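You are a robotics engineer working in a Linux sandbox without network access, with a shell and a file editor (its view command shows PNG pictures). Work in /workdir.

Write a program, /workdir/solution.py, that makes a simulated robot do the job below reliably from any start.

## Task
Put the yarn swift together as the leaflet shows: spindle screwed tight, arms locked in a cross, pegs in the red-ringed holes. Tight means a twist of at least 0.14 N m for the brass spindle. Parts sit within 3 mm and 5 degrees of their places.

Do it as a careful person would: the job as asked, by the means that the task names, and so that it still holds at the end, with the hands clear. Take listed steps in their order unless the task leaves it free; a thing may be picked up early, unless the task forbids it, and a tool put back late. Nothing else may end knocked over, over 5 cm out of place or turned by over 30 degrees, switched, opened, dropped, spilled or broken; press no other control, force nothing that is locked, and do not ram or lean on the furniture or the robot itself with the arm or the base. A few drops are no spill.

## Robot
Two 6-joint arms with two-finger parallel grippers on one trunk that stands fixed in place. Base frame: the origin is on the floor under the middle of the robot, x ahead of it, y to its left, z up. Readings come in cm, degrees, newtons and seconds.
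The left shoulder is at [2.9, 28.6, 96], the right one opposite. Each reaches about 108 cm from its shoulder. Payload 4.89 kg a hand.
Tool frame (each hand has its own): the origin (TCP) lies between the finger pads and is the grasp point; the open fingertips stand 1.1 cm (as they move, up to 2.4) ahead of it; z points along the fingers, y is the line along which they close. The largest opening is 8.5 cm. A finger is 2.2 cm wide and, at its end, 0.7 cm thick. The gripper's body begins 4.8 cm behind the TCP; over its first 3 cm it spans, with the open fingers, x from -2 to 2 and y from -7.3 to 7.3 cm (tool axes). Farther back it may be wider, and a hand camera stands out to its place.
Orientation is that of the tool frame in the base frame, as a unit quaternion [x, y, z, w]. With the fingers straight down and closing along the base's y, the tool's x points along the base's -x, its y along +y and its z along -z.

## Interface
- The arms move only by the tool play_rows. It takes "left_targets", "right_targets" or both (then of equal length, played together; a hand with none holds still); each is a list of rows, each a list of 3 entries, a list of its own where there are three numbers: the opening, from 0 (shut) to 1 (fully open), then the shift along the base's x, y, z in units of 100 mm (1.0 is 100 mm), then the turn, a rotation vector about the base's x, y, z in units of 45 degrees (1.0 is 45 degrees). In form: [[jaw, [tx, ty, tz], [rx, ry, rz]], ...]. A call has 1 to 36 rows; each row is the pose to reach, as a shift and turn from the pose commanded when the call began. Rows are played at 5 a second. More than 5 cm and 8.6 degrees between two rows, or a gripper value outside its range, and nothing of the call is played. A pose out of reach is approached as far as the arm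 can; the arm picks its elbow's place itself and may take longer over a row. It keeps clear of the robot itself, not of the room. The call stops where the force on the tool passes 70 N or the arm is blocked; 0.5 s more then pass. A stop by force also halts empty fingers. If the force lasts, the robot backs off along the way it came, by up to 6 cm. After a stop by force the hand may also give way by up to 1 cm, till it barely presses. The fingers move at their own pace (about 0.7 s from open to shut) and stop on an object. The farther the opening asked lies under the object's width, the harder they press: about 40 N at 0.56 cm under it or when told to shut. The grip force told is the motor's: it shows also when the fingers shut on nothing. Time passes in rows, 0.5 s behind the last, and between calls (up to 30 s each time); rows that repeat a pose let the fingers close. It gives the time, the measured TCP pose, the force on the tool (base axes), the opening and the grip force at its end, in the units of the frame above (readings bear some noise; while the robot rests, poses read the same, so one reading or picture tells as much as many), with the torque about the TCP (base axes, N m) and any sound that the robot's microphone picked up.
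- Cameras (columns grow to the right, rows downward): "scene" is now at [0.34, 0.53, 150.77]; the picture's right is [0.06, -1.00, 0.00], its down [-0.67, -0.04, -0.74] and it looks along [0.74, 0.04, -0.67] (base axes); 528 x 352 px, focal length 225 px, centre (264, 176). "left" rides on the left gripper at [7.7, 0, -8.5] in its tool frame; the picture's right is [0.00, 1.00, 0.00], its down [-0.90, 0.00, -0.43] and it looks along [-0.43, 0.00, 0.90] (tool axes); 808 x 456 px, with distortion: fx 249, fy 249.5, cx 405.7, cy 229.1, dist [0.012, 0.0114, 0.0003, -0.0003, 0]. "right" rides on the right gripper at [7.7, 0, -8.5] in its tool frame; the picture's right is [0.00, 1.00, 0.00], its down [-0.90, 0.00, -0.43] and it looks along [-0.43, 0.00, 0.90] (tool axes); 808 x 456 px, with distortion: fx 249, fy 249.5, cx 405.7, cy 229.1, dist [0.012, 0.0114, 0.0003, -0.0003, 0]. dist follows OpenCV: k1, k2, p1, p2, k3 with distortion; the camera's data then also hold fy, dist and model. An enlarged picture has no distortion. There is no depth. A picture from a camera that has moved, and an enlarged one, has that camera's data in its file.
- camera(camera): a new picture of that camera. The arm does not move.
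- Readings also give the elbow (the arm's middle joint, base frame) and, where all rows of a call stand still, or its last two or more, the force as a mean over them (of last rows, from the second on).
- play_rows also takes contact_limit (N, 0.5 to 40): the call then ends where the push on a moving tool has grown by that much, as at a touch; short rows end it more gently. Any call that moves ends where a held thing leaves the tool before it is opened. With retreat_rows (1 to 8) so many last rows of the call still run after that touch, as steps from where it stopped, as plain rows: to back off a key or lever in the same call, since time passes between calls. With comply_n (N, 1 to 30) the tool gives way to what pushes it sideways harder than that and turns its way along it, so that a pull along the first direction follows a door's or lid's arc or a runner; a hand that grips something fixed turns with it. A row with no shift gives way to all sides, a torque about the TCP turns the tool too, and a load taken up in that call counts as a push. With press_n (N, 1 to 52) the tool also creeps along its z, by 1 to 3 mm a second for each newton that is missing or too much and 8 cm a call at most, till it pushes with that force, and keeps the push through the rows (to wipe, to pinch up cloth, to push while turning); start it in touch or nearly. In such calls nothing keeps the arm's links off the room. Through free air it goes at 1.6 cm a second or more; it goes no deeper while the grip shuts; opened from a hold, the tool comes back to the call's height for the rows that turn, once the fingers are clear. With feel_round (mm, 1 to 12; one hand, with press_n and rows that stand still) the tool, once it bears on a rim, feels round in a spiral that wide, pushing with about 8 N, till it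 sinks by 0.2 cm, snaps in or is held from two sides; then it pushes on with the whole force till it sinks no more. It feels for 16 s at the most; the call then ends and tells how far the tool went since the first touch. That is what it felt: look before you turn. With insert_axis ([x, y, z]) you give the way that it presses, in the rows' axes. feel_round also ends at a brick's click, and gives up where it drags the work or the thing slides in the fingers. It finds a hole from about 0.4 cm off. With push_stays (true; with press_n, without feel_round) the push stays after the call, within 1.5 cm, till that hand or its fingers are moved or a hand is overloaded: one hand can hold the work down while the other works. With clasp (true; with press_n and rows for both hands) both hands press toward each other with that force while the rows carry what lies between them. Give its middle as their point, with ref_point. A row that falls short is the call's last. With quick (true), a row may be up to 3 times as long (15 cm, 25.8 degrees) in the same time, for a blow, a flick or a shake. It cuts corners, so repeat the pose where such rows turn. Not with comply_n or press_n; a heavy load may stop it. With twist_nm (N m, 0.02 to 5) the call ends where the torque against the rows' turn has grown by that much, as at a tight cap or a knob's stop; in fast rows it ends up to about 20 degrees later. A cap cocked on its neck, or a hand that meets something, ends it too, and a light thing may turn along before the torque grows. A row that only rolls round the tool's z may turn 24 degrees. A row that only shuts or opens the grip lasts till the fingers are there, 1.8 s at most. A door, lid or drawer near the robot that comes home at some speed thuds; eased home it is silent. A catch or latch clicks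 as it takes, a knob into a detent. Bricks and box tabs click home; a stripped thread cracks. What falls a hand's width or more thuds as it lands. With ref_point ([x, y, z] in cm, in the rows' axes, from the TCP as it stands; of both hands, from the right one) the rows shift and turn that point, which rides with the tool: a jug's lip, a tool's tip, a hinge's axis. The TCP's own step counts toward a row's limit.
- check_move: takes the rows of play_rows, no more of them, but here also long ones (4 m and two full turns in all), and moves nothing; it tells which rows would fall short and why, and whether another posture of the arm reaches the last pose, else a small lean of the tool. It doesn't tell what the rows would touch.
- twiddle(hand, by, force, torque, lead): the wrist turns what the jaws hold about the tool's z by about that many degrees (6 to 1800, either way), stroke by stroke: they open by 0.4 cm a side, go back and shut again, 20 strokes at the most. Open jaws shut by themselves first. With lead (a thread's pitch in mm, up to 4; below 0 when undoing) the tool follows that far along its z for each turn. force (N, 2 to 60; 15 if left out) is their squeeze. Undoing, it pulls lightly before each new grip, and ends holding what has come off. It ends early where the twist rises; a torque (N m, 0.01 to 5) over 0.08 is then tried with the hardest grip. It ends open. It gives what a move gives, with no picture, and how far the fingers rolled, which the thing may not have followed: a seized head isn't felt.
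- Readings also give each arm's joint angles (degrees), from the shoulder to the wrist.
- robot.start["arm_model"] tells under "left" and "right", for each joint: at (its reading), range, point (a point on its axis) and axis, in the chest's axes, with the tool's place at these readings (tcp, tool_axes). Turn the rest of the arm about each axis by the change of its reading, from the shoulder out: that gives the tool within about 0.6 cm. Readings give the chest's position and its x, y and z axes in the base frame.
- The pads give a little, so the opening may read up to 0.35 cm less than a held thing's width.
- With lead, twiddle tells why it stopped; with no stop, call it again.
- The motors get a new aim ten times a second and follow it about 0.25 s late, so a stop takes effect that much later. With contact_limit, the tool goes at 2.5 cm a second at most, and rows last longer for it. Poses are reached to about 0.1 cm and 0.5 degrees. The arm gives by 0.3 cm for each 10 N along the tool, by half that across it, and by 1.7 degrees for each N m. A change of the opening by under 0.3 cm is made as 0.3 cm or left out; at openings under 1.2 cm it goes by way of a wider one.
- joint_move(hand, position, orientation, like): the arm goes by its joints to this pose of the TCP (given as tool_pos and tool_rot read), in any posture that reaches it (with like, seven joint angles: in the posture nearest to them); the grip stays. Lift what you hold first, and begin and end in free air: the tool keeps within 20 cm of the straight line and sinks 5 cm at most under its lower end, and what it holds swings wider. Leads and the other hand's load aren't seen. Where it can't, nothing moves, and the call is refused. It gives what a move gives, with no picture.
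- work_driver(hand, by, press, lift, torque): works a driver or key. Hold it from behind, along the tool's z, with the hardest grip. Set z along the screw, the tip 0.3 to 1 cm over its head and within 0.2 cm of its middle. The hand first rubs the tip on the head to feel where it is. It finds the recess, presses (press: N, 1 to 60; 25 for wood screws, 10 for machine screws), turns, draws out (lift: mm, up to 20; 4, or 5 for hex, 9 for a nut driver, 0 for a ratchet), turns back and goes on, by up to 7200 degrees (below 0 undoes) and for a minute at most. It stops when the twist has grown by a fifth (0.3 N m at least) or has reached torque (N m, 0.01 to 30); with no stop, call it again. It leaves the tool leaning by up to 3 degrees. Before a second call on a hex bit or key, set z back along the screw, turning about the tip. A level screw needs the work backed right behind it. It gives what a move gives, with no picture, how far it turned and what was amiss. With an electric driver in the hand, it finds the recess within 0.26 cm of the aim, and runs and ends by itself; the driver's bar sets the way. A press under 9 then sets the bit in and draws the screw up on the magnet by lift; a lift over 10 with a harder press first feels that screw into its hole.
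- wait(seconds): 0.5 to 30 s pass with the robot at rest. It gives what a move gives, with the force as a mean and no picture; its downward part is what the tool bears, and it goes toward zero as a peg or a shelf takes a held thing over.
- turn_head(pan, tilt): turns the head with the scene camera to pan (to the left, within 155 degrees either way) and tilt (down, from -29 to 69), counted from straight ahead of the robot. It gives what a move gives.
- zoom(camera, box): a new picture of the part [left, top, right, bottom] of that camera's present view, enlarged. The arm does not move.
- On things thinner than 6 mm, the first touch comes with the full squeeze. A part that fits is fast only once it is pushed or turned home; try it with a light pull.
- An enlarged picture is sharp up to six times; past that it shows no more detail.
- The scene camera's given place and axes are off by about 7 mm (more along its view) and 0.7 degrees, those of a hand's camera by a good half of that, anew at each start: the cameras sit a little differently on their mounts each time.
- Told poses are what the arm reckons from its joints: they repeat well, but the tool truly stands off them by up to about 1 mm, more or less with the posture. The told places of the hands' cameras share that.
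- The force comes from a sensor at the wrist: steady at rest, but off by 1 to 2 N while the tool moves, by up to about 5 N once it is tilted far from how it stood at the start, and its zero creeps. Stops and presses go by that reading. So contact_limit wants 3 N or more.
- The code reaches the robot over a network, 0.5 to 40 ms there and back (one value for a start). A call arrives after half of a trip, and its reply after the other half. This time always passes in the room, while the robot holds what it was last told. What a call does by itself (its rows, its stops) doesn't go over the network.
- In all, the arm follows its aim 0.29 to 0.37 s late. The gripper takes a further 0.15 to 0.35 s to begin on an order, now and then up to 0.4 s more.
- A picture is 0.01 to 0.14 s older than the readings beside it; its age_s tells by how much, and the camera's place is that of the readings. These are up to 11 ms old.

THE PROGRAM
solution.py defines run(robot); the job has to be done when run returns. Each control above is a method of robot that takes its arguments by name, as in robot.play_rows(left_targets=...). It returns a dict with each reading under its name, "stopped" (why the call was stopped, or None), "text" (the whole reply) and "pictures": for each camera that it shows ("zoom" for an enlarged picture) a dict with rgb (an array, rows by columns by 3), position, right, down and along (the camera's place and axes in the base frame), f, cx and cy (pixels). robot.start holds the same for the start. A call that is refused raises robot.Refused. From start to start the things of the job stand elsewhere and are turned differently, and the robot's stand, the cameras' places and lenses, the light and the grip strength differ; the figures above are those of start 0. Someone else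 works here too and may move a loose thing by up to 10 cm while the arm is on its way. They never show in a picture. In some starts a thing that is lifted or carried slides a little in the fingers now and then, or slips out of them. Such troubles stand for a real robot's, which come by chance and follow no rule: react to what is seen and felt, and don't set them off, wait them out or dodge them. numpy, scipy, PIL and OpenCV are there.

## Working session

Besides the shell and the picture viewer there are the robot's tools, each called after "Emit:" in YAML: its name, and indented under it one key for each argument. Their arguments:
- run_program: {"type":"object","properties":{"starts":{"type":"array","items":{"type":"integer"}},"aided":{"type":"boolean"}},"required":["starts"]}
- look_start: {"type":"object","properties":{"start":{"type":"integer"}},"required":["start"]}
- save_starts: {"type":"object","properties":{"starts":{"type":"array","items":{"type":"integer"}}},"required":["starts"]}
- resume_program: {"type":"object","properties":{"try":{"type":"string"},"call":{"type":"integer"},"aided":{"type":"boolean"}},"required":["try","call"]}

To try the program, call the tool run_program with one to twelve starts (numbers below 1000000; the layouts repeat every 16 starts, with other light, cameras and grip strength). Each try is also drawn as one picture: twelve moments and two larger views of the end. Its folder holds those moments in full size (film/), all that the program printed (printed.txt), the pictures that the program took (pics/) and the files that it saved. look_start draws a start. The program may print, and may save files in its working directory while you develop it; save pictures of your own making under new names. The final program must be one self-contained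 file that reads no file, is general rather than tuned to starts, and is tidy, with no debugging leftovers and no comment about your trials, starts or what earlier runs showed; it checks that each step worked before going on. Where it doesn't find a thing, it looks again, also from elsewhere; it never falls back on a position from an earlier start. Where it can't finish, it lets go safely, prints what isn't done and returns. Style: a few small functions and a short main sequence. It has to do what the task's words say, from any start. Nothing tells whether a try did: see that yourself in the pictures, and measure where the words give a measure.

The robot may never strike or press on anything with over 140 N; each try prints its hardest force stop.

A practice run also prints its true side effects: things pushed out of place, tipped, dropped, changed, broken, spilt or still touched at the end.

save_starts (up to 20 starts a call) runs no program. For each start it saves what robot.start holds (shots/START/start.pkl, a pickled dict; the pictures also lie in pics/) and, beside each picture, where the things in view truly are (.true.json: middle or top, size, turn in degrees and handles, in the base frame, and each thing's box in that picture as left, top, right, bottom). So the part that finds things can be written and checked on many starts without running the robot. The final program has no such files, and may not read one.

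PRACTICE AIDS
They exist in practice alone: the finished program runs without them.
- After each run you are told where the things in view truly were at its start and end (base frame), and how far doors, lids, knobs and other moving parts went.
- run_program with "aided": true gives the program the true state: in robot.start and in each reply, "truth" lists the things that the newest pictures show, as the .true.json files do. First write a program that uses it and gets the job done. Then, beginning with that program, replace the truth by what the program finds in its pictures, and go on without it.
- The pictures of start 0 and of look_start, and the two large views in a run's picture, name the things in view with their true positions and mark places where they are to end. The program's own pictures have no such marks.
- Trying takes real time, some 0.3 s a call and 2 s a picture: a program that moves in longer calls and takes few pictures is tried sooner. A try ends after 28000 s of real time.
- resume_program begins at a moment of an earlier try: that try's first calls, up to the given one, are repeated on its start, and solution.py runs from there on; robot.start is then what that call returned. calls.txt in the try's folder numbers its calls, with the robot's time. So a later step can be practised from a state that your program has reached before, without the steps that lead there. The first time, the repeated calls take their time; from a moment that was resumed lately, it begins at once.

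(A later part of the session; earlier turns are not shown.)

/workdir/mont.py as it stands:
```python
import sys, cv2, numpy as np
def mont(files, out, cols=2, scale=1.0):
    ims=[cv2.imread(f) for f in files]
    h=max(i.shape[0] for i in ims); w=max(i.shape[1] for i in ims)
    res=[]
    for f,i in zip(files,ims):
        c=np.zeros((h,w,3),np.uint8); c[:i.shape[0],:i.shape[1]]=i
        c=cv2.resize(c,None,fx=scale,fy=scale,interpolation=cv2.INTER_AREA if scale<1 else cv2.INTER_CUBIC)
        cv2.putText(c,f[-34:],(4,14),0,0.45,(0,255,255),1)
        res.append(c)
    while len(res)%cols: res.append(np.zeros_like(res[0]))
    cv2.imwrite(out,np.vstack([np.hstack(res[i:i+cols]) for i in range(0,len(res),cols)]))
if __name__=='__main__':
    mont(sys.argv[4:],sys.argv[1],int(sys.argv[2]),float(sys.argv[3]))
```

```bash
cd /workdir && cut -c1-230 runs/019_start9/log.txt | head -120
```

```text
== t0.0 cpu 0 prepare []
  t49.0 calibrate (1.6s): left boss [86.48 -1.97 78.06] err [0.33 0.01 0.25] [-0.   -0.25 -0.4 ]
  t95.6 calibrate (1.5s): right boss [86.47 -1.98 78.07] err [-0.29  0.65 -0.32] [-0.17  0.21 -0.41]
  t121.5 survey (29.0s): boss [86.49 -1.94 78.07] block[ 82.46 -24.95  75.75] spindle[ 77.35 -23.15  76.48] bearing ring[ 82.41 -33.47  76.27] pale arm[94.7  29.84 75.96] dark arm[ 97.64 -24.47  75.93] peg[81.49 18.63 76.84] peg[8
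== t121.5 cpu 33 start_spindle []
  #1 t155.3 inspect SPINDLE score 0.49 at [ 77.36 -23.21  76.49] moved [ 0.01 -0.05  0.02] turned [ 0.56 -3.51  0.14] pics [26, 27]
  t155.3 plan (0.0s): spindle left tool [ 77.19 -23.02  78.02] z [ 0.12 -0.2  -0.97] posture [ 1.35 50.41 99.47] held [0.11 0.   1.54] clear 0.5
  #2 t170.2 pick SPINDLE score 0.57 at [ 77.39 -23.15  76.47] moved [ 0.02  0.06 -0.02] turned [-0.    0.   -0.46] pics [28]
  t175.7 touch (0.0s): left short 0.04 at [ 77.18 -22.98  78.01] miss [-0.03 -0.02  0.01]
  t177.9 grip (0.0s): left spindle width 2.75
  #3 t179.4 hold SPINDLE score 0.54 at [ 77.37 -23.21  78.93] moved [-0.    0.01  0.08] turned [-0.01  0.62 -0.02] pics [29]
  #4 t179.4 hold SPINDLE score 0.54 at [ 77.37 -23.21  78.93] moved [-0.    0.01  0.08] turned [-0.01  0.64 -0.02] pics [29]
Looking again, since the left hand does not get there
== t190.6 cpu 35 tidy_up []
  t206.5 left STOP at [ 77.18 -23.    78.03] w 2.75 F [0.4, -0.4, 1.6] T [0.0, -0.01, 0.03]: stopped in row 15 (left hand): the force on the tool changed by as much as was asked; the commanded pose now lies on the row's line, as f
  t206.5 touch (0.0s): left short 0.50 at [ 77.18 -23.    78.03] miss [ 0.   -0.02  0.5 ]
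== t217.9 cpu 35 prepare []
  t241.3 survey (27.2s): boss [86.49 -1.94 78.07] block[ 82.47 -24.94  75.73] spindle[ 74.98 -23.42  76.46] bearing ring[ 82.43 -33.45  76.27] pale arm[94.73 29.85 75.95] dark arm[ 97.65 -24.47  75.93] peg[81.52 18.63 76.82] peg[8
== t241.3 cpu 62 start_spindle []
  #5 t273.3 inspect SPINDLE score 0.50 at [ 74.98 -23.49  76.5 ] moved [-0.   -0.07  0.04] turned [0.31 1.49 0.89] pics [36, 37]
  t273.3 plan (0.0s): spindle left tool [ 74.8  -23.3   78.02] z [ 0.12 -0.2  -0.97] posture [ 2.93 49.85 99.47] held [0.12 0.   1.54] clear 2.9
  #6 t288.1 pick SPINDLE score 0.06 at [ 75.77 -23.27  76.5 ] moved [0.79 0.22 0.  ] turned [ 0.   -0.   -0.01] pics [38]
Looking again, since the spindle is no longer where it was
== t288.1 cpu 63 tidy_up []
== t300.8 cpu 63 prepare []
  t324.2 survey (24.7s): boss [86.46 -1.93 78.07] block[ 82.46 -24.94  75.74] spindle[ 75.92 -30.64  76.49] bearing ring[ 82.42 -33.45  76.26] pale arm[94.7  29.82 75.93] dark arm[ 97.65 -24.46  75.92] peg[81.54 33.03 76.78] peg[8
== t324.2 cpu 88 start_spindle []
  #7 t354.1 inspect SPINDLE score 0.51 at [ 75.99 -30.69  76.44] moved [ 0.07 -0.05 -0.05] turned [ 0.57 -0.51 -0.41] pics [45, 46]
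  t354.1 plan (0.0s): spindle left tool [ 74.56 -30.79  78.78] z [ 0.54 -0.09 -0.84] posture [ 1.75 42.42 94.19] held [0.36 0.   2.72] clear 3.3
      left hand out of reach, approached as far as the arm can: row 34 (row 34: the arm would meet the other arm; short by 0.3 cm and 0.0 degrees)
      left hand out of reach, approached as far as the arm can: row 2 (row 2: the arm would meet the other arm; short by 0.4 cm and 1.0 degrees)
      left hand out of reach, approached as far as the arm can: row 2 (row 2: the arm would meet the other arm; short by 0.5 cm and 1.0 degrees)
      left hand out of reach, approached as far as the arm can: row 2 (row 2: the arm would meet the other arm; short by 0.5 cm and 1.0 degrees)
  #8 t371.1 pick SPINDLE score 0.60 at [ 76.03 -30.68  76.44] moved [0.04 0.01 0.  ] turned [ 0.   -0.    0.02] pics [47]
  t376.9 touch (0.0s): left short 0.06 at [ 74.57 -30.83  78.8 ] miss [-0.02 -0.05  0.02]
  t379.0 grip (0.0s): left spindle width 2.57
  #9 t380.6 hold SPINDLE score 0.53 at [ 76.08 -30.65  78.83] moved [ 0.05 -0.02  0.1 ] turned [0.12 0.22 0.42] pics [48]
  #10 t380.6 hold SPINDLE score 0.53 at [ 76.08 -30.65  78.83] moved [ 0.05 -0.02  0.1 ] turned [0.12 0.21 0.41] pics [48]
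  #11 t391.3 hold SPINDLE score 0.55 at [81.42 10.01 86.02] moved [ 0.13 -0.06  0.1 ] turned [0.18 0.39 0.45] pics [49]
  #12 t391.3 hold SPINDLE score 0.54 at [81.42 10.02 86.02] moved [ 0.13 -0.06  0.1 ] turned [0.18 0.39 0.45] pics [49]
  t409.2 touch (0.0s): right short 0.08 at [81.38  7.31 88.84] miss [-0.08  0.    0.02]
  t411.4 grip (0.0s): right spindle width 0.89
  #13 t431.8 hold SPINDLE score 0.46 at [85.12 -6.2  81.59] moved [-0.07 -0.01 -0.02] turned [-0.07  0.47  0.  ] pics [50]
  #14 t431.8 hold SPINDLE score 0.39 at [84.77 -6.14 82.01] moved [-0.42  0.03 -0.44] turned [  0.44 -25.05   0.09] pics [50]
  #15 t431.8 spot_on BOSS score 0.71 at [86.45 -1.93 78.05] moved [-0.01  0.   -0.01] turned [0. 0. 0.] pics [51]
  t438.6 right STOP at [86.57 -2.02 83.5 ] w 0.89 F [-1.2, -0.7, -0.1] T [0.07, -0.04, 0.01]: stopped in row 11 (right hand): the force on the tool changed by as much as was asked; the commanded pose now lies on the row's line, as
  t438.6 touch (0.0s): right short 0.06 at [86.57 -2.02 83.5 ] miss [-0.04 -0.01  0.05]
  t449.9 right STOP at [86.25 -1.98 83.47] w 0.89 F [-0.8, 0.1, 1.0] T [0.04, -0.07, 0.0]: stopped in row 4 (right hand): it sank and bears again, or is held from two sides; the commanded pose is now the measured one
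      the right tool went since the first touch: [-0.32, 0.04, -0.03]
  t460.0 right STOP at [86.23 -1.83 83.36] w 0.89 F [-1.7, -0.7, -0.3] T [0.01, -0.07, -0.01]: stopped in row 8 (right hand): the force on the tool changed by as much as was asked; the commanded pose now lies on the row's line, as
== t463.5 cpu 91 tighten_spindle []
  #16 t476.4 inspect SPINDLE score 0.55 at [86.17 -1.92 79.49] moved [-0.29  0.01  0.22] turned [-0.01  0.23  0.  ] pics [52, 53]
  t488.1 touch (0.0s): right short 0.04 at [86.15 -1.89 81.4 ] miss [-0.02  0.03  0.01]
      fingers rolled: 1050.0
  t629.1 right STOP at [86.14 -1.91 80.85] w 4.24 F [-0.7, -0.6, 0.4] T [0.08, -0.12, 0.0]: the twist at the wrist rose to the torque asked for
      fingers rolled: 820.0
  #17 t640.2 inspect SPINDLE score 0.51 at [86.12 -1.94 78.94] moved [-0.34 -0.    0.08] turned [ 0.02 -0.05  1.92] pics [54, 55]
Looking again, since the spindle is not tight on the boss
== t640.2 cpu 92 tidy_up []
== t648.8 cpu 92 prepare []
  t672.1 survey (21.7s): boss [86.2  -1.92 78.07] block[ 82.48 -24.93  75.76] bearing ring[ 82.43 -33.43  76.28] pale arm[94.7  29.84 75.95] dark arm[ 97.65 -24.45  75.94] peg[81.53 33.03 76.77] peg[81.49 18.63 76.83] peg[81.52 23
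== t672.1 cpu 114 tighten_spindle []
  #18 t698.1 inspect SPINDLE score 0.50 at [86.19 -1.94 78.81] moved [-0.01 -0.01 -0.45] turned [-0.1   0.26  0.  ] pics [62, 63]
  t709.7 touch (0.0s): right short 0.05 at [86.19 -1.94 80.66] miss [ 0.   -0.   -0.05]
Looking again, since the spindle is not tight on the boss
== t713.2 cpu 114 tidy_up []
Not done: screw the spindle tight
Not done: put on the bearing ring
Not done: put on the pale arm
Not done: put on the dark arm
Not done: set peg 1 of 4
Not done: set peg 2 of 4
Not done: set peg 3 of 4
Not done: set peg 4 of 4
```

```bash
cd /workdir && python3 mont.py /tmp/m.png 3 0.65 runs/019_start1/fit018.jpg runs/019_start1/fit026.jpg runs/019_start7/fit032.jpg runs/019_start7/fit048.jpg runs/019_start4/fit029.jpg runs/019_start4/fit045.jpg runs/019_start15/fit048.jpg runs/019_start15/fit029.jpg runs/019_start3/fit038.jpg
```

```text
(no output)
```

View /tmp/m.png

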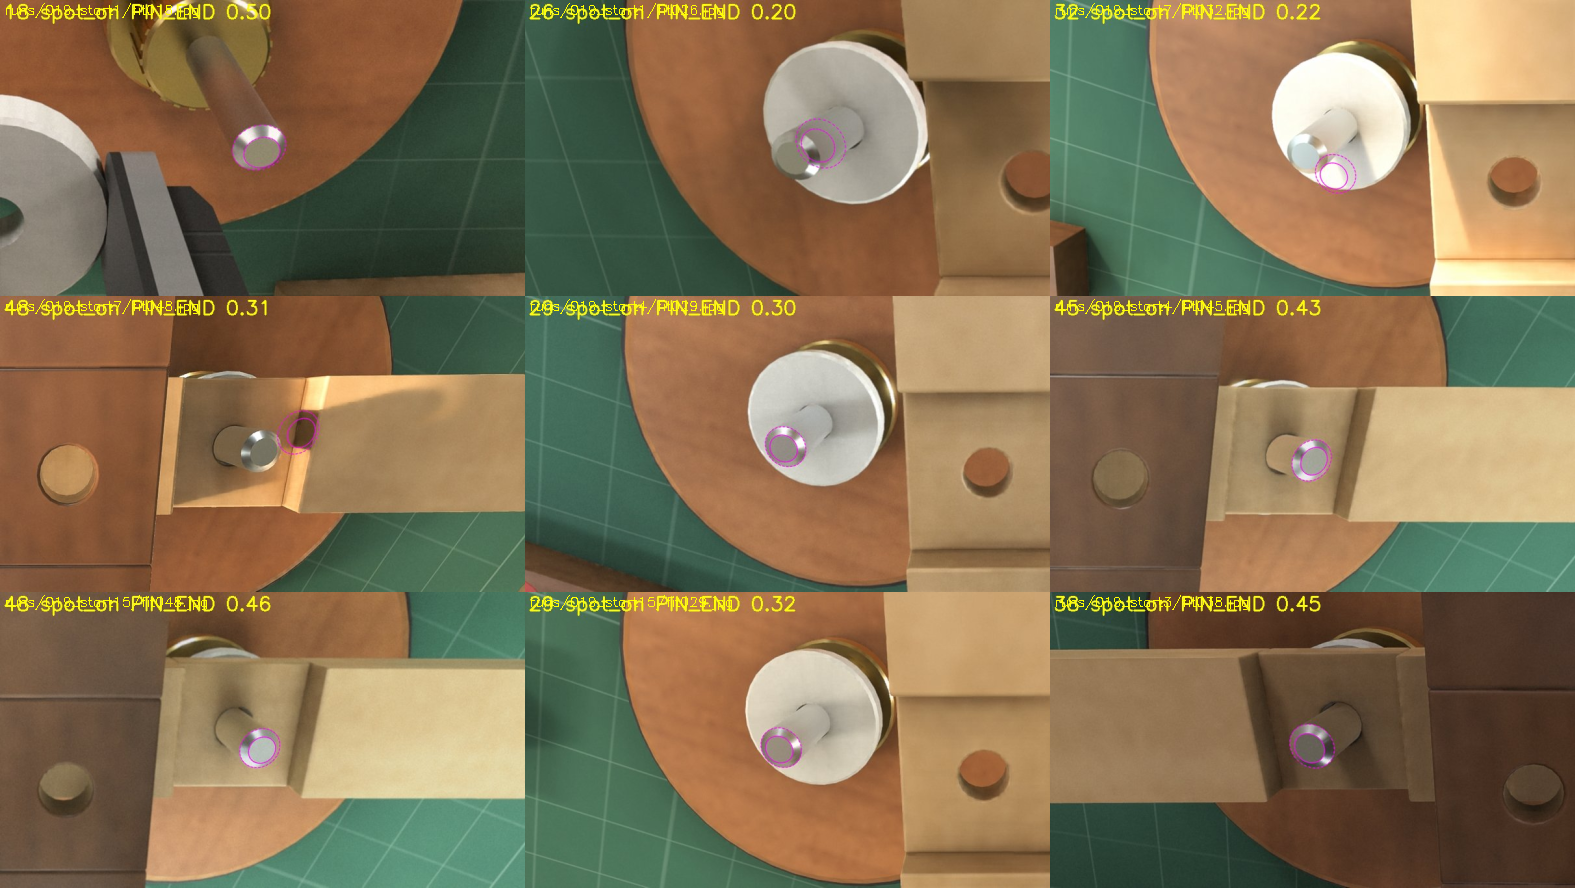

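```bash
cd /workdir && for s in 15 4; do echo "#### $s"; grep calibrate runs/019_start$s/log.txt; awk '/slip_on \[.dark/{p=1} /set_peg/{p=0} p' runs/019_start$s/log.txt | grep -v STOP | cut -c1-200; done; ls shots/0 shots/0/pics; head -c 600 shots/0/pics/*scene.true.json
```

```text
#### 15
  t46.0 calibrate (1.6s): left boss [81.52  3.01 78.06] err [-0.41  0.13 -0.21] [-0.33  0.28 -0.02]
  t90.5 calibrate (1.5s): right boss [81.49  3.01 77.92] err [-0.5  -0.04 -0.81] [ 0.28  0.45 -0.06]
== t644.3 cpu 66 slip_on ['dark arm']
  #41 t655.4 inspect DARK score 0.67 at [ 87.38 -26.55  75.86] moved [-0.09 -0.01 -0.01] turned [-0.29  1.65 -0.08] pics [69, 70]
  t655.4 plan (0.1s): dark arm right tool [ 87.57 -31.05  77.45] z [ 0.01  0.   -1.  ] posture [ 10.52  85.61 101.55] held [4.5 0.  1.6] clear 8.7 goal [81.51  3.01 81.22] yaw 110 posture [  4.74  88.
  #42 t662.7 pick DARK score 0.70 at [ 87.39 -26.59  75.86] moved [ 0.01 -0.04  0.01] turned [-0.    0.    0.09] pics [71]
  t667.9 touch (0.0s): right short 0.03 at [ 87.59 -31.12  77.47] miss [ 0.   -0.03  0.01]
  t669.7 grip (0.0s): right dark arm width 3.19
  #43 t671.1 hold DARK score 0.63 at [ 87.42 -26.52  78.28] moved [0.08 0.06 0.11] turned [0.   0.31 0.18] pics [72]
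  #44 t671.1 hold DARK score 0.63 at [ 87.42 -26.52  78.27] moved [0.08 0.06 0.13] turned [0.   0.71 0.18] pics [72]
  #45 t680.2 hold DARK score 0.52 at [77.28  1.5  85.05] moved [0.04 0.04 0.15] turned [0.03 0.29 0.18] pics [73]
  #46 t680.2 hold DARK score 0.52 at [77.28  1.5  85.04] moved [0.04 0.04 0.17] turned [0.03 0.62 0.19] pics [73]
  #47 t680.2 aim_at_pin PALE score 0.64 at [81.5   3.08 81.25] moved [-0.05  0.04 -0.13] turned [ 0.   -0.   -0.03] pics [74]
  #48 t680.2 spot_on PIN_END score 0.46 at [81.5   3.07 83.32] moved [-0.01  0.06  0.  ] turned [0. 0. 0.] pics [75]
  t686.9 touch (0.0s): right short 2.02 at [83.1  -1.16 84.92] miss [0.06 0.04 2.02]
  #49 t692.8 hold DARK score 0.53 at [77.3   1.54 85.24] moved [ 0.02  0.01 -0.01] turned [0.02 0.2  0.04] pics [76]
  #50 t692.8 hold DARK score 0.53 at [77.3   1.54 85.24] moved [ 0.02  0.01 -0.01] turned [0.02 0.24 0.04] pics [76]
  #51 t692.8 aim_at_pin PALE score 0.64 at [81.48  3.07 81.24] moved [-0.03 -0.01 -0.01] turned [0.   0.   0.01] pics [77]
  #52 t692.8 spot_on PIN_END score 0.47 at [81.49  3.06 83.32] moved [-0.02 -0.    0.  ] turned [0. 0. 0.] pics [78]
  t700.4 touch (0.0s): right short 0.89 at [83.01 -1.21 83.8 ] miss [-0.    0.01  0.89]
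  #53 t706.3 hold DARK score 0.50 at [77.23  1.49 85.18] moved [ 0.   -0.04 -0.02] turned [ 0.01  0.36 -0.15] pics [79]
  #54 t706.3 hold DARK score 0.50 at [77.23  1.49 85.18] moved [ 0.   -0.04 -0.01] turned [ 0.01  0.42 -0.15] pics [79]
  #55 t706.3 aim_at_pin PALE score 0.62 at [81.5   3.07 81.23] moved [ 0.02  0.   -0.01] turned [-0.   -0.    0.07] pics [80]
  #56 t706.3 spot_on PIN_END score 0.43 at [81.49  3.06 83.32] moved [ 0. -0. -0.] turned [0. 0. 0.] pics [81]
  t713.2 touch (0.0s): right short 1.93 at [83.04 -1.13 84.85] miss [0.03 0.   1.93]
  #57 t719.1 hold DARK score 0.50 at [77.26  1.47 85.26] moved [-0.01  0.03  0.05] turned [0.01 0.04 0.04] pics [82]
  #58 t719.1 hold DARK score 0.50 at [77.26  1.47 85.26] moved [-0.01  0.03  0.05] turned [0.01 0.11 0.04] pics [82]
  #59 t719.1 aim_at_pin PALE score 0.62 at [81.54  3.07 81.23] moved [ 0.04  0.   -0.  ] turned [ 0. -0. -0.] pics [83]
  #60 t719.1 spot_on PIN_END score 0.44 at [81.52  3.06 83.32] moved [ 0.04 -0.    0.  ] turned [0. 0. 0.] pics [84]
  t726.2 touch (0.0s): right short 1.80 at [83.05 -1.26 84.77] miss [-0.03  0.02  1.8 ]
  #61 t732.1 hold DARK score 0.50 at [77.3   1.49 85.21] moved [ 0.01  0.   -0.02] turned [ 0.01  0.   -0.03] pics [85]
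  #62 t732.1 hold DARK score 0.50 at [77.3   1.49 85.21] moved [ 0.01  0.   -0.02] turned [ 0.01 -0.02 -0.03] pics [85]
  #63 t732.1 aim_at_pin PALE score 0.61 at [81.52  3.06 81.23] moved [-0.02 -0.   -0.  ] turned [-0.    0.   -0.01] pics [86]
  #64 t732.1 spot_on PIN_END score 0.42 at [81.5   3.06 83.32] moved [-0.02  0.01 -0.  ] turned [0. 0. 0.] pics [87]
  t739.0 touch (0.0s): right short 2.05 at [82.98 -1.22 85.  ] miss [0.03 0.01 2.05]
  #65 t744.9 hold DARK score 0.50 at [77.28  1.44 85.21] moved [-0.01 -0.01 -0.01] turned [-0.01  0.18 -0.03] pics [88]
  #66 t744.9 hold DARK score 0.50 at [77.28  1.44 85.2 ] moved [-0.01 -0.01 -0.  ] turned [-0.01  0.22 -0.03] pics [88]
  #67 t744.9 aim_at_pin PALE score 0.61 at [81.51  3.06 81.23] moved [-0.01 -0.01  0.  ] turned [-0.   -0.    0.01] pics [89]
  #68 t744.9 spot_on PIN_END score 0.42 at [81.5   3.06 83.32] moved [-0.   -0.01 -0.  ] turned [0. 0. 0.] pics [90]
  t753.5 touch (0.0s): right short 0.07 at [83.05 -1.15 83.01] miss [-0.05  0.02  0.05]
  #69 t766.9 inspect DARK score 0.59 at [81.51  3.06 81.27] moved [0.01 0.   0.05] turned [ 0.31 -0.61 -0.13] pics [91, 92]
#### 4
  t48.2 calibrate (1.6s): left boss [81.49  7.97 78.08] err [-0.57  0.33 -0.09] [-0.06 -0.16  0.21]
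  t92.9 calibrate (1.5s): right boss [81.54  7.91 78.08] err [-0.3   0.15  0.18] [ 0.08  0.04 -0.21]
== t655.1 cpu 70 slip_on ['dark arm']
  #38 t667.0 inspect DARK score 0.73 at [ 92.72 -14.55  75.99] moved [0.02 0.02 0.07] turned [-0.16  0.93 -0.11] pics [67, 68]
  t667.0 plan (0.1s): dark arm right tool [ 92.45 -21.04  77.61] z [ 0. -0. -1.] posture [  3.62  97.31 101.77] held [ 6.5 -0.   1.6] clear 9.0 goal [81.45  8.02 81.38] yaw 110 posture [  2.7   90.97 
  #39 t675.0 pick DARK score 0.73 at [ 92.75 -14.51  76.  ] moved [0.03 0.04 0.01] turned [-0.   -0.    0.05] pics [69]
  t680.2 touch (0.0s): right short 0.06 at [ 92.48 -20.95  77.6 ] miss [-0.01  0.05 -0.02]
  t682.3 grip (0.0s): right dark arm width 3.2
  #40 t683.7 hold DARK score 0.66 at [ 92.73 -14.63  78.45] moved [-0.16  0.05 -0.  ] turned [0.01 0.71 0.21] pics [70]
  #41 t683.7 hold DARK score 0.66 at [ 92.73 -14.63  78.45] moved [-0.16  0.05 -0.  ] turned [0.01 0.79 0.21] pics [70]
  #42 t692.6 hold DARK score 0.55 at [77.29  6.35 85.44] moved [-0.17  0.06  0.07] turned [-0.    0.29  0.24] pics [71]
  #43 t692.6 hold DARK score 0.55 at [77.29  6.35 85.44] moved [-0.17  0.06  0.07] turned [-0.    0.32  0.24] pics [71]
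  #44 t692.6 aim_at_pin PALE score 0.64 at [81.55  7.94 81.41] moved [ 0.05 -0.01  0.07] turned [-0.    0.    0.01] pics [72]
  #45 t692.6 spot_on PIN_END score 0.43 at [81.53  7.94 83.48] moved [ 0.08 -0.07  0.  ] turned [0. 0. 0.] pics [73]
  t699.4 touch (0.0s): right short 2.01 at [83.69  2.02 84.99] miss [0.03 0.03 2.01]
  #46 t705.4 hold DARK score 0.54 at [77.32  6.35 85.42] moved [-0.01  0.   -0.02] turned [ 0.01  0.02 -0.06] pics [74]
  #47 t705.4 hold DARK score 0.54 at [77.32  6.35 85.42] moved [-0.    0.   -0.02] turned [ 0.01  0.01 -0.06] pics [74]
  #48 t705.4 aim_at_pin PALE score 0.64 at [81.55  7.91 81.42] moved [ 0.   -0.02  0.01] turned [-0.  0.  0.] pics [75]
  #49 t705.4 spot_on PIN_END score 0.39 at [81.54  7.92 83.48] moved [ 0.01 -0.02  0.  ] turned [0. 0. 0.] pics [76]
  t712.2 touch (0.0s): right short 2.05 at [83.69  2.01 85.01] miss [0.04 0.04 2.05]
  #50 t718.3 hold DARK score 0.54 at [77.28  6.33 85.39] moved [-0.01 -0.03 -0.  ] turned [-0.    0.03 -0.07] pics [77]
  #51 t718.3 hold DARK score 0.54 at [77.28  6.33 85.39] moved [-0.01 -0.03 -0.  ] turned [-0.    0.01 -0.07] pics [77]
  #52 t718.3 aim_at_pin PALE score 0.63 at [81.53  7.9  81.41] moved [-0.01 -0.02 -0.02] turned [-0.  0. -0.] pics [78]
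  #53 t718.3 spot_on PIN_END score 0.37 at [81.53  7.9  83.48] moved [-0.01 -0.02 -0.  ] turned [0. 0. 0.] pics [79]
  t725.4 touch (0.0s): right short 1.95 at [83.7   2.05 84.91] miss [0.07 0.01 1.95]
  #54 t731.4 hold DARK score 0.54 at [77.3   6.34 85.41] moved [ 0.01  0.02 -0.05] turned [-0.01  0.39  0.07] pics [80]
  #55 t731.4 hold DARK score 0.53 at [77.3   6.34 85.41] moved [ 0.01  0.02 -0.05] turned [-0.01  0.4   0.07] pics [80]
  #56 t731.4 aim_at_pin PALE score 0.63 at [81.55  7.93 81.42] moved [0.01 0.04 0.01] turned [ 0.   -0.   -0.02] pics [81]
  #57 t731.4 spot_on PIN_END score 0.40 at [81.54  7.94 83.48] moved [0.01 0.04 0.  ] turned [0. 0. 0.] pics [82]
  t739.9 touch (0.0s): right short 0.06 at [83.68  1.94 83.01] miss [-0.01  0.01  0.06]
  #58 t753.5 inspect DARK score 0.63 at [81.55  7.93 81.4 ] moved [ 0.01 -0.    0.02] turned [-0.01 -0.24 -0.22] pics [83, 84]
shots/0:
pics
start.pkl

shots/0/pics:
000_left.json
000_left.png
000_left.true.json
000_right.json
000_right.png
000_right.true.json
000_scene.json
000_scene.png
000_scene.true.json
{"time_s": 0.0, "things": [{"name": "bearing ring", "centre": [77.5, -28.5, 76.3], "size": [3.6, 3.6, 0.8], "yaw": -90.0, "tilt": 0, "foot_top_z": [75.9, 76.7], "box": [330, 184, 338, 191]}, {"name": "pale swift arm", "centre": [96.9, 12.9, 76.0], "size": [36.0, 3.2, 1.8], "yaw": -85.0, "tilt": 0, "foot_top_z": [75.1, 76.9], "box": [215, 156, 283, 163]}, {"name": "dark swift arm", "centre": [94.5, -27.2, 76.0], "size": [36.0, 3.2, 1.8], "yaw": 77.0, "tilt": 0, "foot_top_z": [75.1, 76.9], "box": [291, 156, 362, 174]}, {"name": "yarn peg", "centre": [76.5, 38.0, 80.3], "size": [1.7, 1.7, 10.1], 
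```

```bash
cd /workdir && for s in 2 3 4 12 15; do echo "#### $s"; grep -E "^==|touch|Looking" runs/019_start$s/log.txt | awk '/^==/{printf "\n%s %s %s: ", $5,$6,$7} /touch/{printf "%s ", $6} /Looking/{printf "[%s]", $0}'; echo; done
```

```text
#### 2

prepare [] : 
start_spindle [] : 0.03 [Looking again, since the spindle does not sit well in the fingers]
tidy_up [] : 0.51 
prepare [] : 
start_spindle [] : 0.05 0.05 0.11 the 
tighten_spindle [] : 0.05 
slip_on ['bearing ring']: 0.05 0.14 
slip_on ['pale arm']: 0.03 0.10 
slip_on ['dark arm']: 0.05 0.14 
set_peg [] : 0.09 0.03 
set_peg [] : 0.05 0.04 
set_peg [] : 0.07 0.03 
set_peg [] : 0.06 [Looking again, since the right hand does not get there]
tidy_up [] : 0.48 
prepare [] : 
set_peg [] : 0.05 0.49 0.05 
tidy_up [] : 
#### 3

prepare [] : 
start_spindle [] : 0.04 0.05 0.13 the 
tighten_spindle [] : 0.08 
slip_on ['bearing ring']: 0.07 3.75 0.14 
slip_on ['pale arm']: 0.07 0.08 
slip_on ['dark arm']: 0.08 0.09 
set_peg [] : 0.05 0.59 0.57 0.61 0.58 0.58 0.08 
set_peg [] : 0.04 0.02 
set_peg [] : 0.04 0.66 0.04 
set_peg [] : 0.07 0.03 
tidy_up [] : 
#### 4

prepare [] : 
start_spindle [] : 0.04 0.03 0.09 the 
tighten_spindle [] : 0.02 
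slip_on ['bearing ring']: 0.05 3.67 0.13 
slip_on ['pale arm']: 0.07 [Looking again, since the pin is not where it was]
tidy_up [] : 0.59 
prepare [] : 
slip_on ['pale arm']: 0.07 0.13 
slip_on ['dark arm']: 0.06 2.01 2.05 1.95 0.06 
set_peg [] : 0.03 0.03 
set_peg [] : 0.05 1.59 [Looking again, since the lying peg does not sit well in the fingers]
tidy_up [] : 3.19 
prepare [] : 
set_peg [] : 0.03 0.03 
set_peg [] : 0.04 0.08 
set_peg [] : 0.07 0.06 
tidy_up [] : 
#### 12

prepare [] : 
start_spindle [] : 0.13 [Looking again, since the spindle does not sit well in the fingers]
tidy_up [] : 0.49 
prepare [] : 
start_spindle [] : 0.09 0.06 0.04 the 
tighten_spindle [] : 0.05 
slip_on ['bearing ring']: 0.04 0.09 
slip_on ['pale arm']: 0.04 0.08 
slip_on ['dark arm']: 0.06 0.05 
set_peg [] : 0.07 0.11 
set_peg [] : 0.03 0.05 
set_peg [] : 0.06 0.05 
set_peg [] : 0.04 [Looking again, since the right hand does not get there]
tidy_up [] : 1.55 
prepare [] : 
set_peg [] : 0.09 0.04 
tidy_up [] : 
#### 15

prepare [] : 
start_spindle [] : 0.05 0.05 0.11 the 
tighten_spindle [] : 0.03 
slip_on ['bearing ring']: 0.07 3.71 0.13 
slip_on ['pale arm']: 0.04 2.98 [Looking again, since the pin is not where it was]
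tidy_up [] : 0.51 
prepare [] : 
slip_on ['pale arm']: 0.03 0.11 
slip_on ['dark arm']: 0.03 2.02 0.89 1.93 1.80 2.05 0.07 
set_peg [] : 0.05 0.03 
set_peg [] : 0.03 0.06 
set_peg [] : 0.06 0.03 
set_peg [] : 0.06 0.09 
tidy_up [] : 
```

```bash
cd /workdir && awk '/set_peg/{n++} n==1' runs/019_start3/log.txt | cut -c1-330 | head -50; echo; awk '/set_peg/{n++} n==2' runs/019_start4/log.txt | grep -v STOP| cut -c1-200 | head -30;  echo; awk '/set_peg/{n++} n==4' runs/019_start2/log.txt | grep -v STOP| cut -c1-260 | head -30
```

```text
== t583.8 cpu 50 set_peg []
  #40 t593.7 inspect PEG score 0.75 at [76.53 18.61 76.89] moved [-0.   -0.01 -0.04] turned [-0.14 -0.05  3.88] pics [64, 65]
  t593.7 plan (0.1s): peg right tool [76.48 18.49 84.86] z [ 0.09  0.43 -0.9 ] posture [  7.14 -48.77 103.73] held [3.38 0.   7.22] clear 2.1 goal [93.79  0.18 82.26] yaw -155 posture [  4.21  -7.35 107.63]
  #41 t608.3 pick PEG score 0.62 at [76.5  18.51 76.89] moved [-0.02 -0.09 -0.01] turned [0. 0. 0.] pics [66]
  t614.4 touch (0.0s): right short 0.05 at [76.44 18.42 84.89] miss [-0.02  0.02  0.03]
  t616.1 grip (0.0s): right lying peg width 1.65
  #42 t617.5 hold LYING_PEG score 0.53 at [76.51 18.58 79.38] moved [ 0.01 -0.04  0.09] turned [-0.02 -0.35 -0.  ] pics [67]
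  #43 t617.5 hold LYING_PEG score 0.43 at [76.28 17.52 80.27] moved [ 0.59 -0.03 -1.19] turned [ 0.09 15.81 -0.07] pics [67]
  #44 t625.6 spot_on RED_RING score 0.78 at [93.78  0.18 82.33] moved [-0.01 -0.    0.07] turned [0. 0. 0.] pics [68]
  #45 t630.0 aim_at_ring RED_RING score 0.09 at [95.06  1.47 82.33] moved [1.28 1.29 0.  ] turned [0. 0. 0.] pics [69]
  #46 t630.0 hold LYING_PEG score 0.60 at [95.69 -3.91 84.73] moved [-0.02 -0.    0.2 ] turned [-0.08  0.06  0.04] pics [70]
  #47 t630.0 hold LYING_PEG score 0.54 at [95.23 -4.13 85.63] moved [ 0.05 -0.01 -0.83] turned [-0.05  7.06  0.02] pics [70]
  t636.1 right STOP at [93.58  0.09 90.96] w 1.65 F [1.9, -0.5, 1.8] T [0.07, -0.01, 0.07]: stopped in row 10 (right hand): the force on the tool changed by as much as was asked; the commanded pose now lies on the row's line, as far along as 
  t636.1 touch (0.0s): right short 0.59 at [93.58  0.09 90.96] miss [0.03 0.   0.59]
  #48 t641.4 spot_on RED_RING score 0.79 at [93.71  0.19 82.34] moved [-0.07  0.01  0.01] turned [0. 0. 0.] pics [71]
  #49 t641.4 aim_at_ring RED_RING score 0.08 at [95.    1.57 82.34] moved [1.29 1.38 0.  ] turned [0. 0. 0.] pics [72]
  #50 t641.4 hold LYING_PEG score 0.60 at [95.68 -3.88 84.98] moved [-0.05  0.   -0.  ] turned [-0.05 -0.15  0.02] pics [73]
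  #51 t641.4 hold LYING_PEG score 0.53 at [95.25 -4.08 85.79] moved [ 0.01 -0.   -0.93] turned [-0.04  5.82  0.02] pics [73]
  t647.9 right STOP at [93.56  0.12 90.92] w 1.65 F [0.9, -0.1, 2.2] T [-0.01, 0.01, 0.03]: stopped in row 11 (right hand): the force on the tool changed by as much as was asked; the commanded pose now lies on the row's line, as far along as 
  t647.9 touch (0.0s): right short 0.57 at [93.56  0.12 90.92] miss [0.11 0.03 0.56]
  #52 t653.3 spot_on RED_RING score 0.78 at [93.72  0.21 82.34] moved [0.01 0.02 0.  ] turned [0. 0. 0.] pics [74]
  #53 t653.3 aim_at_ring RED_RING score 0.09 at [94.96  1.57 82.34] moved [1.24 1.36 0.  ] turned [0. 0. 0.] pics [75]
  #54 t653.3 hold LYING_PEG score 0.60 at [95.72 -3.87 84.9 ] moved [-0.03  0.04  0.02] turned [-0.02 -0.27  0.02] pics [76]
  #55 t653.3 hold LYING_PEG score 0.53 at [95.28 -4.07 85.72] moved [ 0.04  0.04 -0.93] turned [-0.03  5.53  0.02] pics [76]
  t659.5 right STOP at [93.5   0.04 90.97] w 1.65 F [1.1, -0.2, 1.9] T [0.03, -0.02, 0.03]: stopped in row 11 (right hand): the force on the tool changed by as much as was asked; the commanded pose now lies on the row's line, as far along as 
  t659.5 touch (0.0s): right short 0.61 at [93.5   0.04 90.97] miss [ 0.09 -0.01  0.6 ]
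  #56 t664.9 spot_on RED_RING score 0.78 at [93.73  0.11 82.36] moved [ 0.01 -0.1   0.02] turned [0. 0. 0.] pics [77]
  #57 t664.9 aim_at_ring RED_RING score 0.22 at [95.08 -0.59 82.36] moved [ 1.36 -0.69  0.  ] turned [0. 0. 0.] pics [78]
  #58 t664.9 hold LYING_PEG score 0.59 at [95.72 -3.94 84.97] moved [-0.04 -0.04  0.  ] turned [ 0.   -0.16 -0.01] pics [79]
  #59 t664.9 hold LYING_PEG score 0.51 at [95.33 -4.11 85.69] moved [ 0.03 -0.05 -0.82] turned [ 0.02  4.66 -0.02] pics [79]
  t671.4 right STOP at [93.49  0.05 90.95] w 1.65 F [1.2, -0.7, 2.1] T [0.07, 0.06, 0.07]: stopped in row 11 (right hand): the force on the tool changed by as much as was asked; the commanded pose now lies on the row's line, as far along as 
  t671.4 touch (0.0s): right short 0.58 at [93.49  0.05 90.95] miss [-0.04  0.01  0.58]
  #60 t676.7 spot_on RED_RING score 0.78 at [93.73  0.04 82.34] moved [ 0.   -0.07 -0.02] turned [0. 0. 0.] pics [80]
  #61 t676.7 aim_at_ring RED_RING score 0.10 at [95.07  1.36 82.34] moved [1.34 1.32 0.  ] turned [0. 0. 0.] pics [81]
  #62 t676.7 hold LYING_PEG score 0.59 at [95.62 -3.9  84.94] moved [ 0.05  0.06 -0.01] turned [-0.05 -0.06  0.03] pics [82]
  #63 t676.7 hold LYING_PEG score 0.54 at [95.19 -4.11 85.74] moved [ 0.13  0.06 -0.93] turned [-0.02  5.16  0.02] pics [82]
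  t683.0 right STOP at [93.61 -0.19 90.95] w 1.65 F [1.5, -0.5, 2.1] T [0.06, -0.04, 0.05]: stopped in row 11 (right hand): the force on the tool changed by as much as was asked; the commanded pose now lies on the row's line, as far along as 
  t683.0 touch (0.0s): right short 0.58 at [93.61 -0.19 90.95] miss [ 0.04 -0.04  0.58]
  #64 t688.4 spot_on RED_RING score 0.79 at [93.77 -0.11 82.35] moved [ 0.04 -0.15  0.01] turned [0. 0. 0.] pics [83]
  #65 t688.4 aim_at_ring RED_RING score 0.20 at [95.16 -0.77 82.35] moved [ 1.39 -0.67  0.  ] turned [0. 0. 0.] pics [84]
  #66 t688.4 hold LYING_PEG score 0.59 at [95.75 -4.09 85.04] moved [-0.06 -0.04  0.01] turned [ 0.12 -0.29 -0.06] pics [85]
  #67 t688.4 hold LYING_PEG score 0.53 at [95.31 -4.28 85.87] moved [ 0.01 -0.04 -0.94] turned [ 0.13  5.63 -0.08] pics [85]
  t695.1 touch (0.0s): right short 0.08 at [93.58 -0.15 90.41] miss [ 0.07 -0.    0.04]
  #68 t704.5 inspect PEG score 0.70 at [93.87 -0.03 82.17] moved [ 0.1   0.08 -0.18] turned [ 0.1  -0.08 -1.91] pics [86, 87]

== t812.9 cpu 81 set_peg []
  #68 t819.0 inspect PEG score 0.75 at [76.56 33.39 76.74] moved [-0.03  0.12 -0.21] turned [0.72 0.4  3.81] pics [94, 95]
  t819.0 plan (0.1s): peg left tool [76.56 33.34 84.73] z [ 0.07  0.16 -0.98] posture [ 21.94 -62.63 107.79] held [ 1.34 -0.    7.88] clear 2.2 goal [85.79 -3.82 82.28] yaw 155 posture [  3.1    3.77 
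  #69 t827.1 pick PEG score 0.65 at [76.54 33.46 76.76] moved [-0.02  0.07  0.02] turned [0. 0. 0.] pics [96]
  t833.5 touch (0.0s): left short 0.05 at [76.58 33.39 84.73] miss [ 0.04 -0.02 -0.02]
  t835.6 grip (0.0s): left lying peg width 1.64
  #70 t837.0 hold LYING_PEG score 0.31 at [76.72 33.66 78.95] moved [-0.11 -0.01  0.31] turned [-0.18 -3.08  0.02] pics [97]
  #71 t837.0 hold LYING_PEG score 0.53 at [76.68 33.59 77.  ] moved [ 0.32 -0.01  2.21] turned [-0.09 -1.85  0.01] pics [97]
  #72 t846.8 spot_on RED_RING score 0.79 at [85.73 -3.73 82.29] moved [-0.06  0.09  0.02] turned [0. 0. 0.] pics [98]
  #73 t846.8 aim_at_ring RED_RING score 0.30 at [87.24 -2.23 82.29] moved [1.51 1.5  0.  ] turned [0. 0. 0.] pics [99]
  #74 t846.8 hold LYING_PEG score 0.30 at [87.44  0.34 84.65] moved [ 0.24 -0.    0.15] turned [ 0.31  1.67 -0.06] pics [100, 99]
  #75 t846.8 hold LYING_PEG score 0.29 at [86.33  0.87 85.43] moved [ 1.32 -0.   -0.83] turned [-0.28  0.3   0.05] pics [100, 99]
  t853.1 touch (0.0s): left short 1.59 at [85.63 -3.7  91.97] miss [-0.01  0.03  1.59]
  #76 t858.6 spot_on RED_RING score 0.78 at [83.7  -4.22 82.29] moved [-2.03 -0.5  -0.  ] turned [0. 0. 0.] pics [101]
  #77 t858.6 aim_at_ring RED_RING score 0.70 at [83.72 -4.56 82.29] moved [ 0.02 -0.33  0.  ] turned [0. 0. 0.] pics [102]
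  #78 t858.6 hold LYING_PEG score 0.29 at [87.78  0.33 84.8 ] moved [-0.18 -0.05  0.22] turned [ 0.26 -3.6  -0.05] pics [103, 102]
  #79 t858.6 hold LYING_PEG score 0.28 at [86.66  0.91 85.14] moved [ 0.99  0.   -0.37] turned [-0.5  -0.98  0.09] pics [103, 102]
Looking again, since the lying peg does not sit well in the fingers
== t858.6 cpu 86 tidy_up []
  t872.4 touch (0.0s): left short 3.19 at [76.63 33.36 87.43] miss [ 0.05 -0.03  3.19]
== t879.5 cpu 86 prepare []
  #80 t903.5 survey PALE score 0.63 at [81.41  8.04 81.38] moved [-0.13  0.1   0.  ] turned [ 0.    0.   80.71] pics [104, 105, 106, 107, 108, 109]
  t903.5 survey (8.9s): boss [81.54  7.94 78.08] block[ 77.42 -15.01  75.72] peg[76.63 33.27 76.84] peg[76.59 38.17 76.82] peg[76.55 43.06 76.75]

== t829.6 cpu 84 set_peg []
  #68 t836.7 inspect PEG score 0.75 at [76.58 43.01 76.89] moved [-0.02 -0.03  0.12] turned [-0.29 -0.09  3.91] pics [99, 100]
  t836.7 plan (0.1s): peg left tool [76.51 43.   84.89] z [ 0.01  0.   -1.  ] posture [ 21.24  -7.13 109.01] held [-0.  0.  8.] clear 5.8 goal [69.83  3.74 82.34] yaw 155 posture [ 15.82   4.56 114.54]
  #69 t842.6 pick PEG score 0.68 at [76.53 42.97 76.91] moved [-0.04 -0.04  0.02] turned [0. 0. 0.] pics [101]
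  t847.4 touch (0.0s): left short 0.06 at [76.45 42.95 84.96] miss [-0.02 -0.01  0.05]
  t849.2 grip (0.0s): left lying peg width 1.63
  #70 t850.7 hold LYING_PEG score 0.60 at [76.54 42.99 79.39] moved [0.02 0.05 0.08] turned [-0.21  0.19  0.  ] pics [102]
  #71 t850.7 hold LYING_PEG score 0.61 at [76.09 42.81 80.2 ] moved [ 0.49  0.02 -0.73] turned [-0.14 15.99  0.02] pics [102]
  #72 t860.0 spot_on RED_RING score 0.79 at [69.82  3.76 82.34] moved [-0.01  0.02  0.02] turned [0. 0. 0.] pics [103]
Looking again, since the right hand does not get there
== t860.0 cpu 86 tidy_up []
  t873.7 touch (0.0s): left short 0.48 at [76.43 42.98 84.94] miss [-0.02  0.02  0.48]
== t878.5 cpu 86 prepare []
  #73 t902.8 survey PALE score 0.51 at [81.61  8.   81.39] moved [ 0.03  0.01 -0.05] turned [  0.     0.   -89.72] pics [104, 105, 106, 107, 108, 109]
  t902.8 survey (9.7s): boss [81.59  7.99 78.14] block[ 77.52 -15.06  75.8 ] peg[76.62 42.99 76.77]
```

```bash
cd /workdir && for s in 2 12; do awk '/start_spindle/{n++} n==1' runs/019_start$s/log.txt | cut -c1-260 | head -14; done; tail -5 runs/019_start2/calls.txt | cut -c1-400
```

```text
== t117.2 cpu 33 start_spindle []
  #1 t149.9 inspect SPINDLE score 0.51 at [ 79.76 -19.28  76.6 ] moved [0.01 0.07 0.07] turned [ 1.73 -1.99  0.35] pics [26, 27]
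  t149.9 plan (0.0s): spindle right tool [ 79.71 -19.19  77.72] z [ 0.05 -0.09 -0.99] posture [  16.04 -112.99  101.41] held [-0.01  0.    1.13] clear 0.2
  #2 t159.8 pick SPINDLE score 0.47 at [ 79.69 -19.31  76.6 ] moved [-0.07 -0.03  0.  ] turned [ 0.   -0.    0.13] pics [28]
  t166.2 touch (0.0s): right short 0.03 at [ 79.61 -19.22  77.71] miss [-0.03 -0.   -0.02]
  t168.0 grip (0.0s): right spindle width 2.96
  #3 t169.4 hold SPINDLE score 0.28 at [ 79.96 -19.54  79.43] moved [ 0.38 -0.11 -0.37] turned [ 0.03  2.41 -0.1 ] pics [29]
  #4 t169.4 hold SPINDLE score 0.26 at [ 79.82 -19.46  79.25] moved [ 0.22 -0.03 -0.2 ] turned [ 0.01  4.84 -0.03] pics [29]
Looking again, since the spindle does not sit well in the fingers
== t169.4 cpu 34 tidy_up []
  t177.4 right STOP at [ 79.63 -19.25  77.73] w 2.96 F [0.8, 0.4, 0.5] T [-0.07, 0.08, -0.01]: stopped in row 15 (right hand): the force on the tool changed by as much as was asked; the commanded pose now lies on the row's line, as far along as 
  t177.4 touch (0.0s): right short 0.51 at [ 79.63 -19.25  77.73] miss [ 0.02 -0.03  0.51]
== t188.1 cpu 34 prepare []
  t210.3 survey (25.7s): boss [81.59  7.98 78.14] block[ 77.51 -15.07  75.81] spindle[ 79.71 -19.38  76.56] bearing ring[ 77.54 -23.58  76.35] pale arm[92.81 30.48 76.04] dark arm[ 92.76 -14.56  76.07] peg[76.61 28.59 76.82] peg[76.61 33.39 76.81] peg[76.61 38
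== t119.9 cpu 34 start_spindle []
  #1 t159.7 inspect SPINDLE score 0.54 at [81.32  3.5  76.5 ] moved [-0.02 -0.03 -0.05] turned [ 0.21  1.36 -0.02] pics [26, 27]
  t159.7 plan (0.0s): spindle right tool [81.32  3.5  77.6 ] z [ 0. -0. -1.] posture [  4.53 133.62 101.79] held [-0.   0.   1.1] clear 0.7
  #2 t175.3 pick SPINDLE score 0.50 at [81.3   3.5  76.49] moved [-0.02  0.01 -0.01] turned [ 0.   -0.   -0.93] pics [28]
  t181.6 touch (0.0s): right short 0.13 at [81.34  3.56 77.7 ] miss [0.04 0.06 0.11]
  t183.7 grip (0.0s): right spindle width 3.04
  #3 t185.1 hold SPINDLE score 0.29 at [81.33  3.35 78.85] moved [-0.17  0.09  0.18] turned [-0.01 -2.5   0.  ] pics [29]
  #4 t185.1 hold SPINDLE score 0.29 at [81.44  3.63 79.09] moved [ 0.13  0.09 -0.06] turned [-0.    2.8   0.11] pics [29]
Looking again, since the spindle does not sit well in the fingers
== t185.1 cpu 35 tidy_up []
  t193.0 right STOP at [81.4   3.56 77.7 ] w 2.99 F [-0.4, 0.3, 0.5] T [-0.06, 0.0, -0.01]: stopped in row 14 (right hand): the force on the tool changed by as much as was asked; the commanded pose now lies on the row's line, as far along as 
  t193.0 touch (0.0s): right short 0.49 at [81.4   3.56 77.7 ] miss [0.06 0.   0.49]
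== t203.0 cpu 35 prepare []
  t225.8 survey (24.3s): boss [81.54 13.06 78.05] block[77.51 -9.96 75.83] spindle[84.12  1.78 76.54] bearing ring[ 77.55 -18.44  76.33] pale arm[94.59 44.34 76.01] dark arm[92.75 -9.45 76.  ] peg[76.51 33.64 76.85] peg[76.53 38.43 76.86] peg[76.52 48.01 76.87
416 979.0 s play_rows
417 979.0 s zoom
418 980.9 s play_rows
419 985.1 s play_rows
420 986.5 s play_rows
```

```bash
cd /workdir && python3 mont.py /tmp/m.png 3 0.65 runs/019_start2/fit002.jpg runs/019_start2/fit003.jpg runs/019_start12/fit003.jpg runs/019_start3/fit045.jpg runs/019_start3/fit046.jpg runs/019_start4/fit070.jpg runs/019_start4/fit071.jpg runs/019_start4/fit073.jpg runs/019_start4/fit078.jpg
```

```text
(no output)
```

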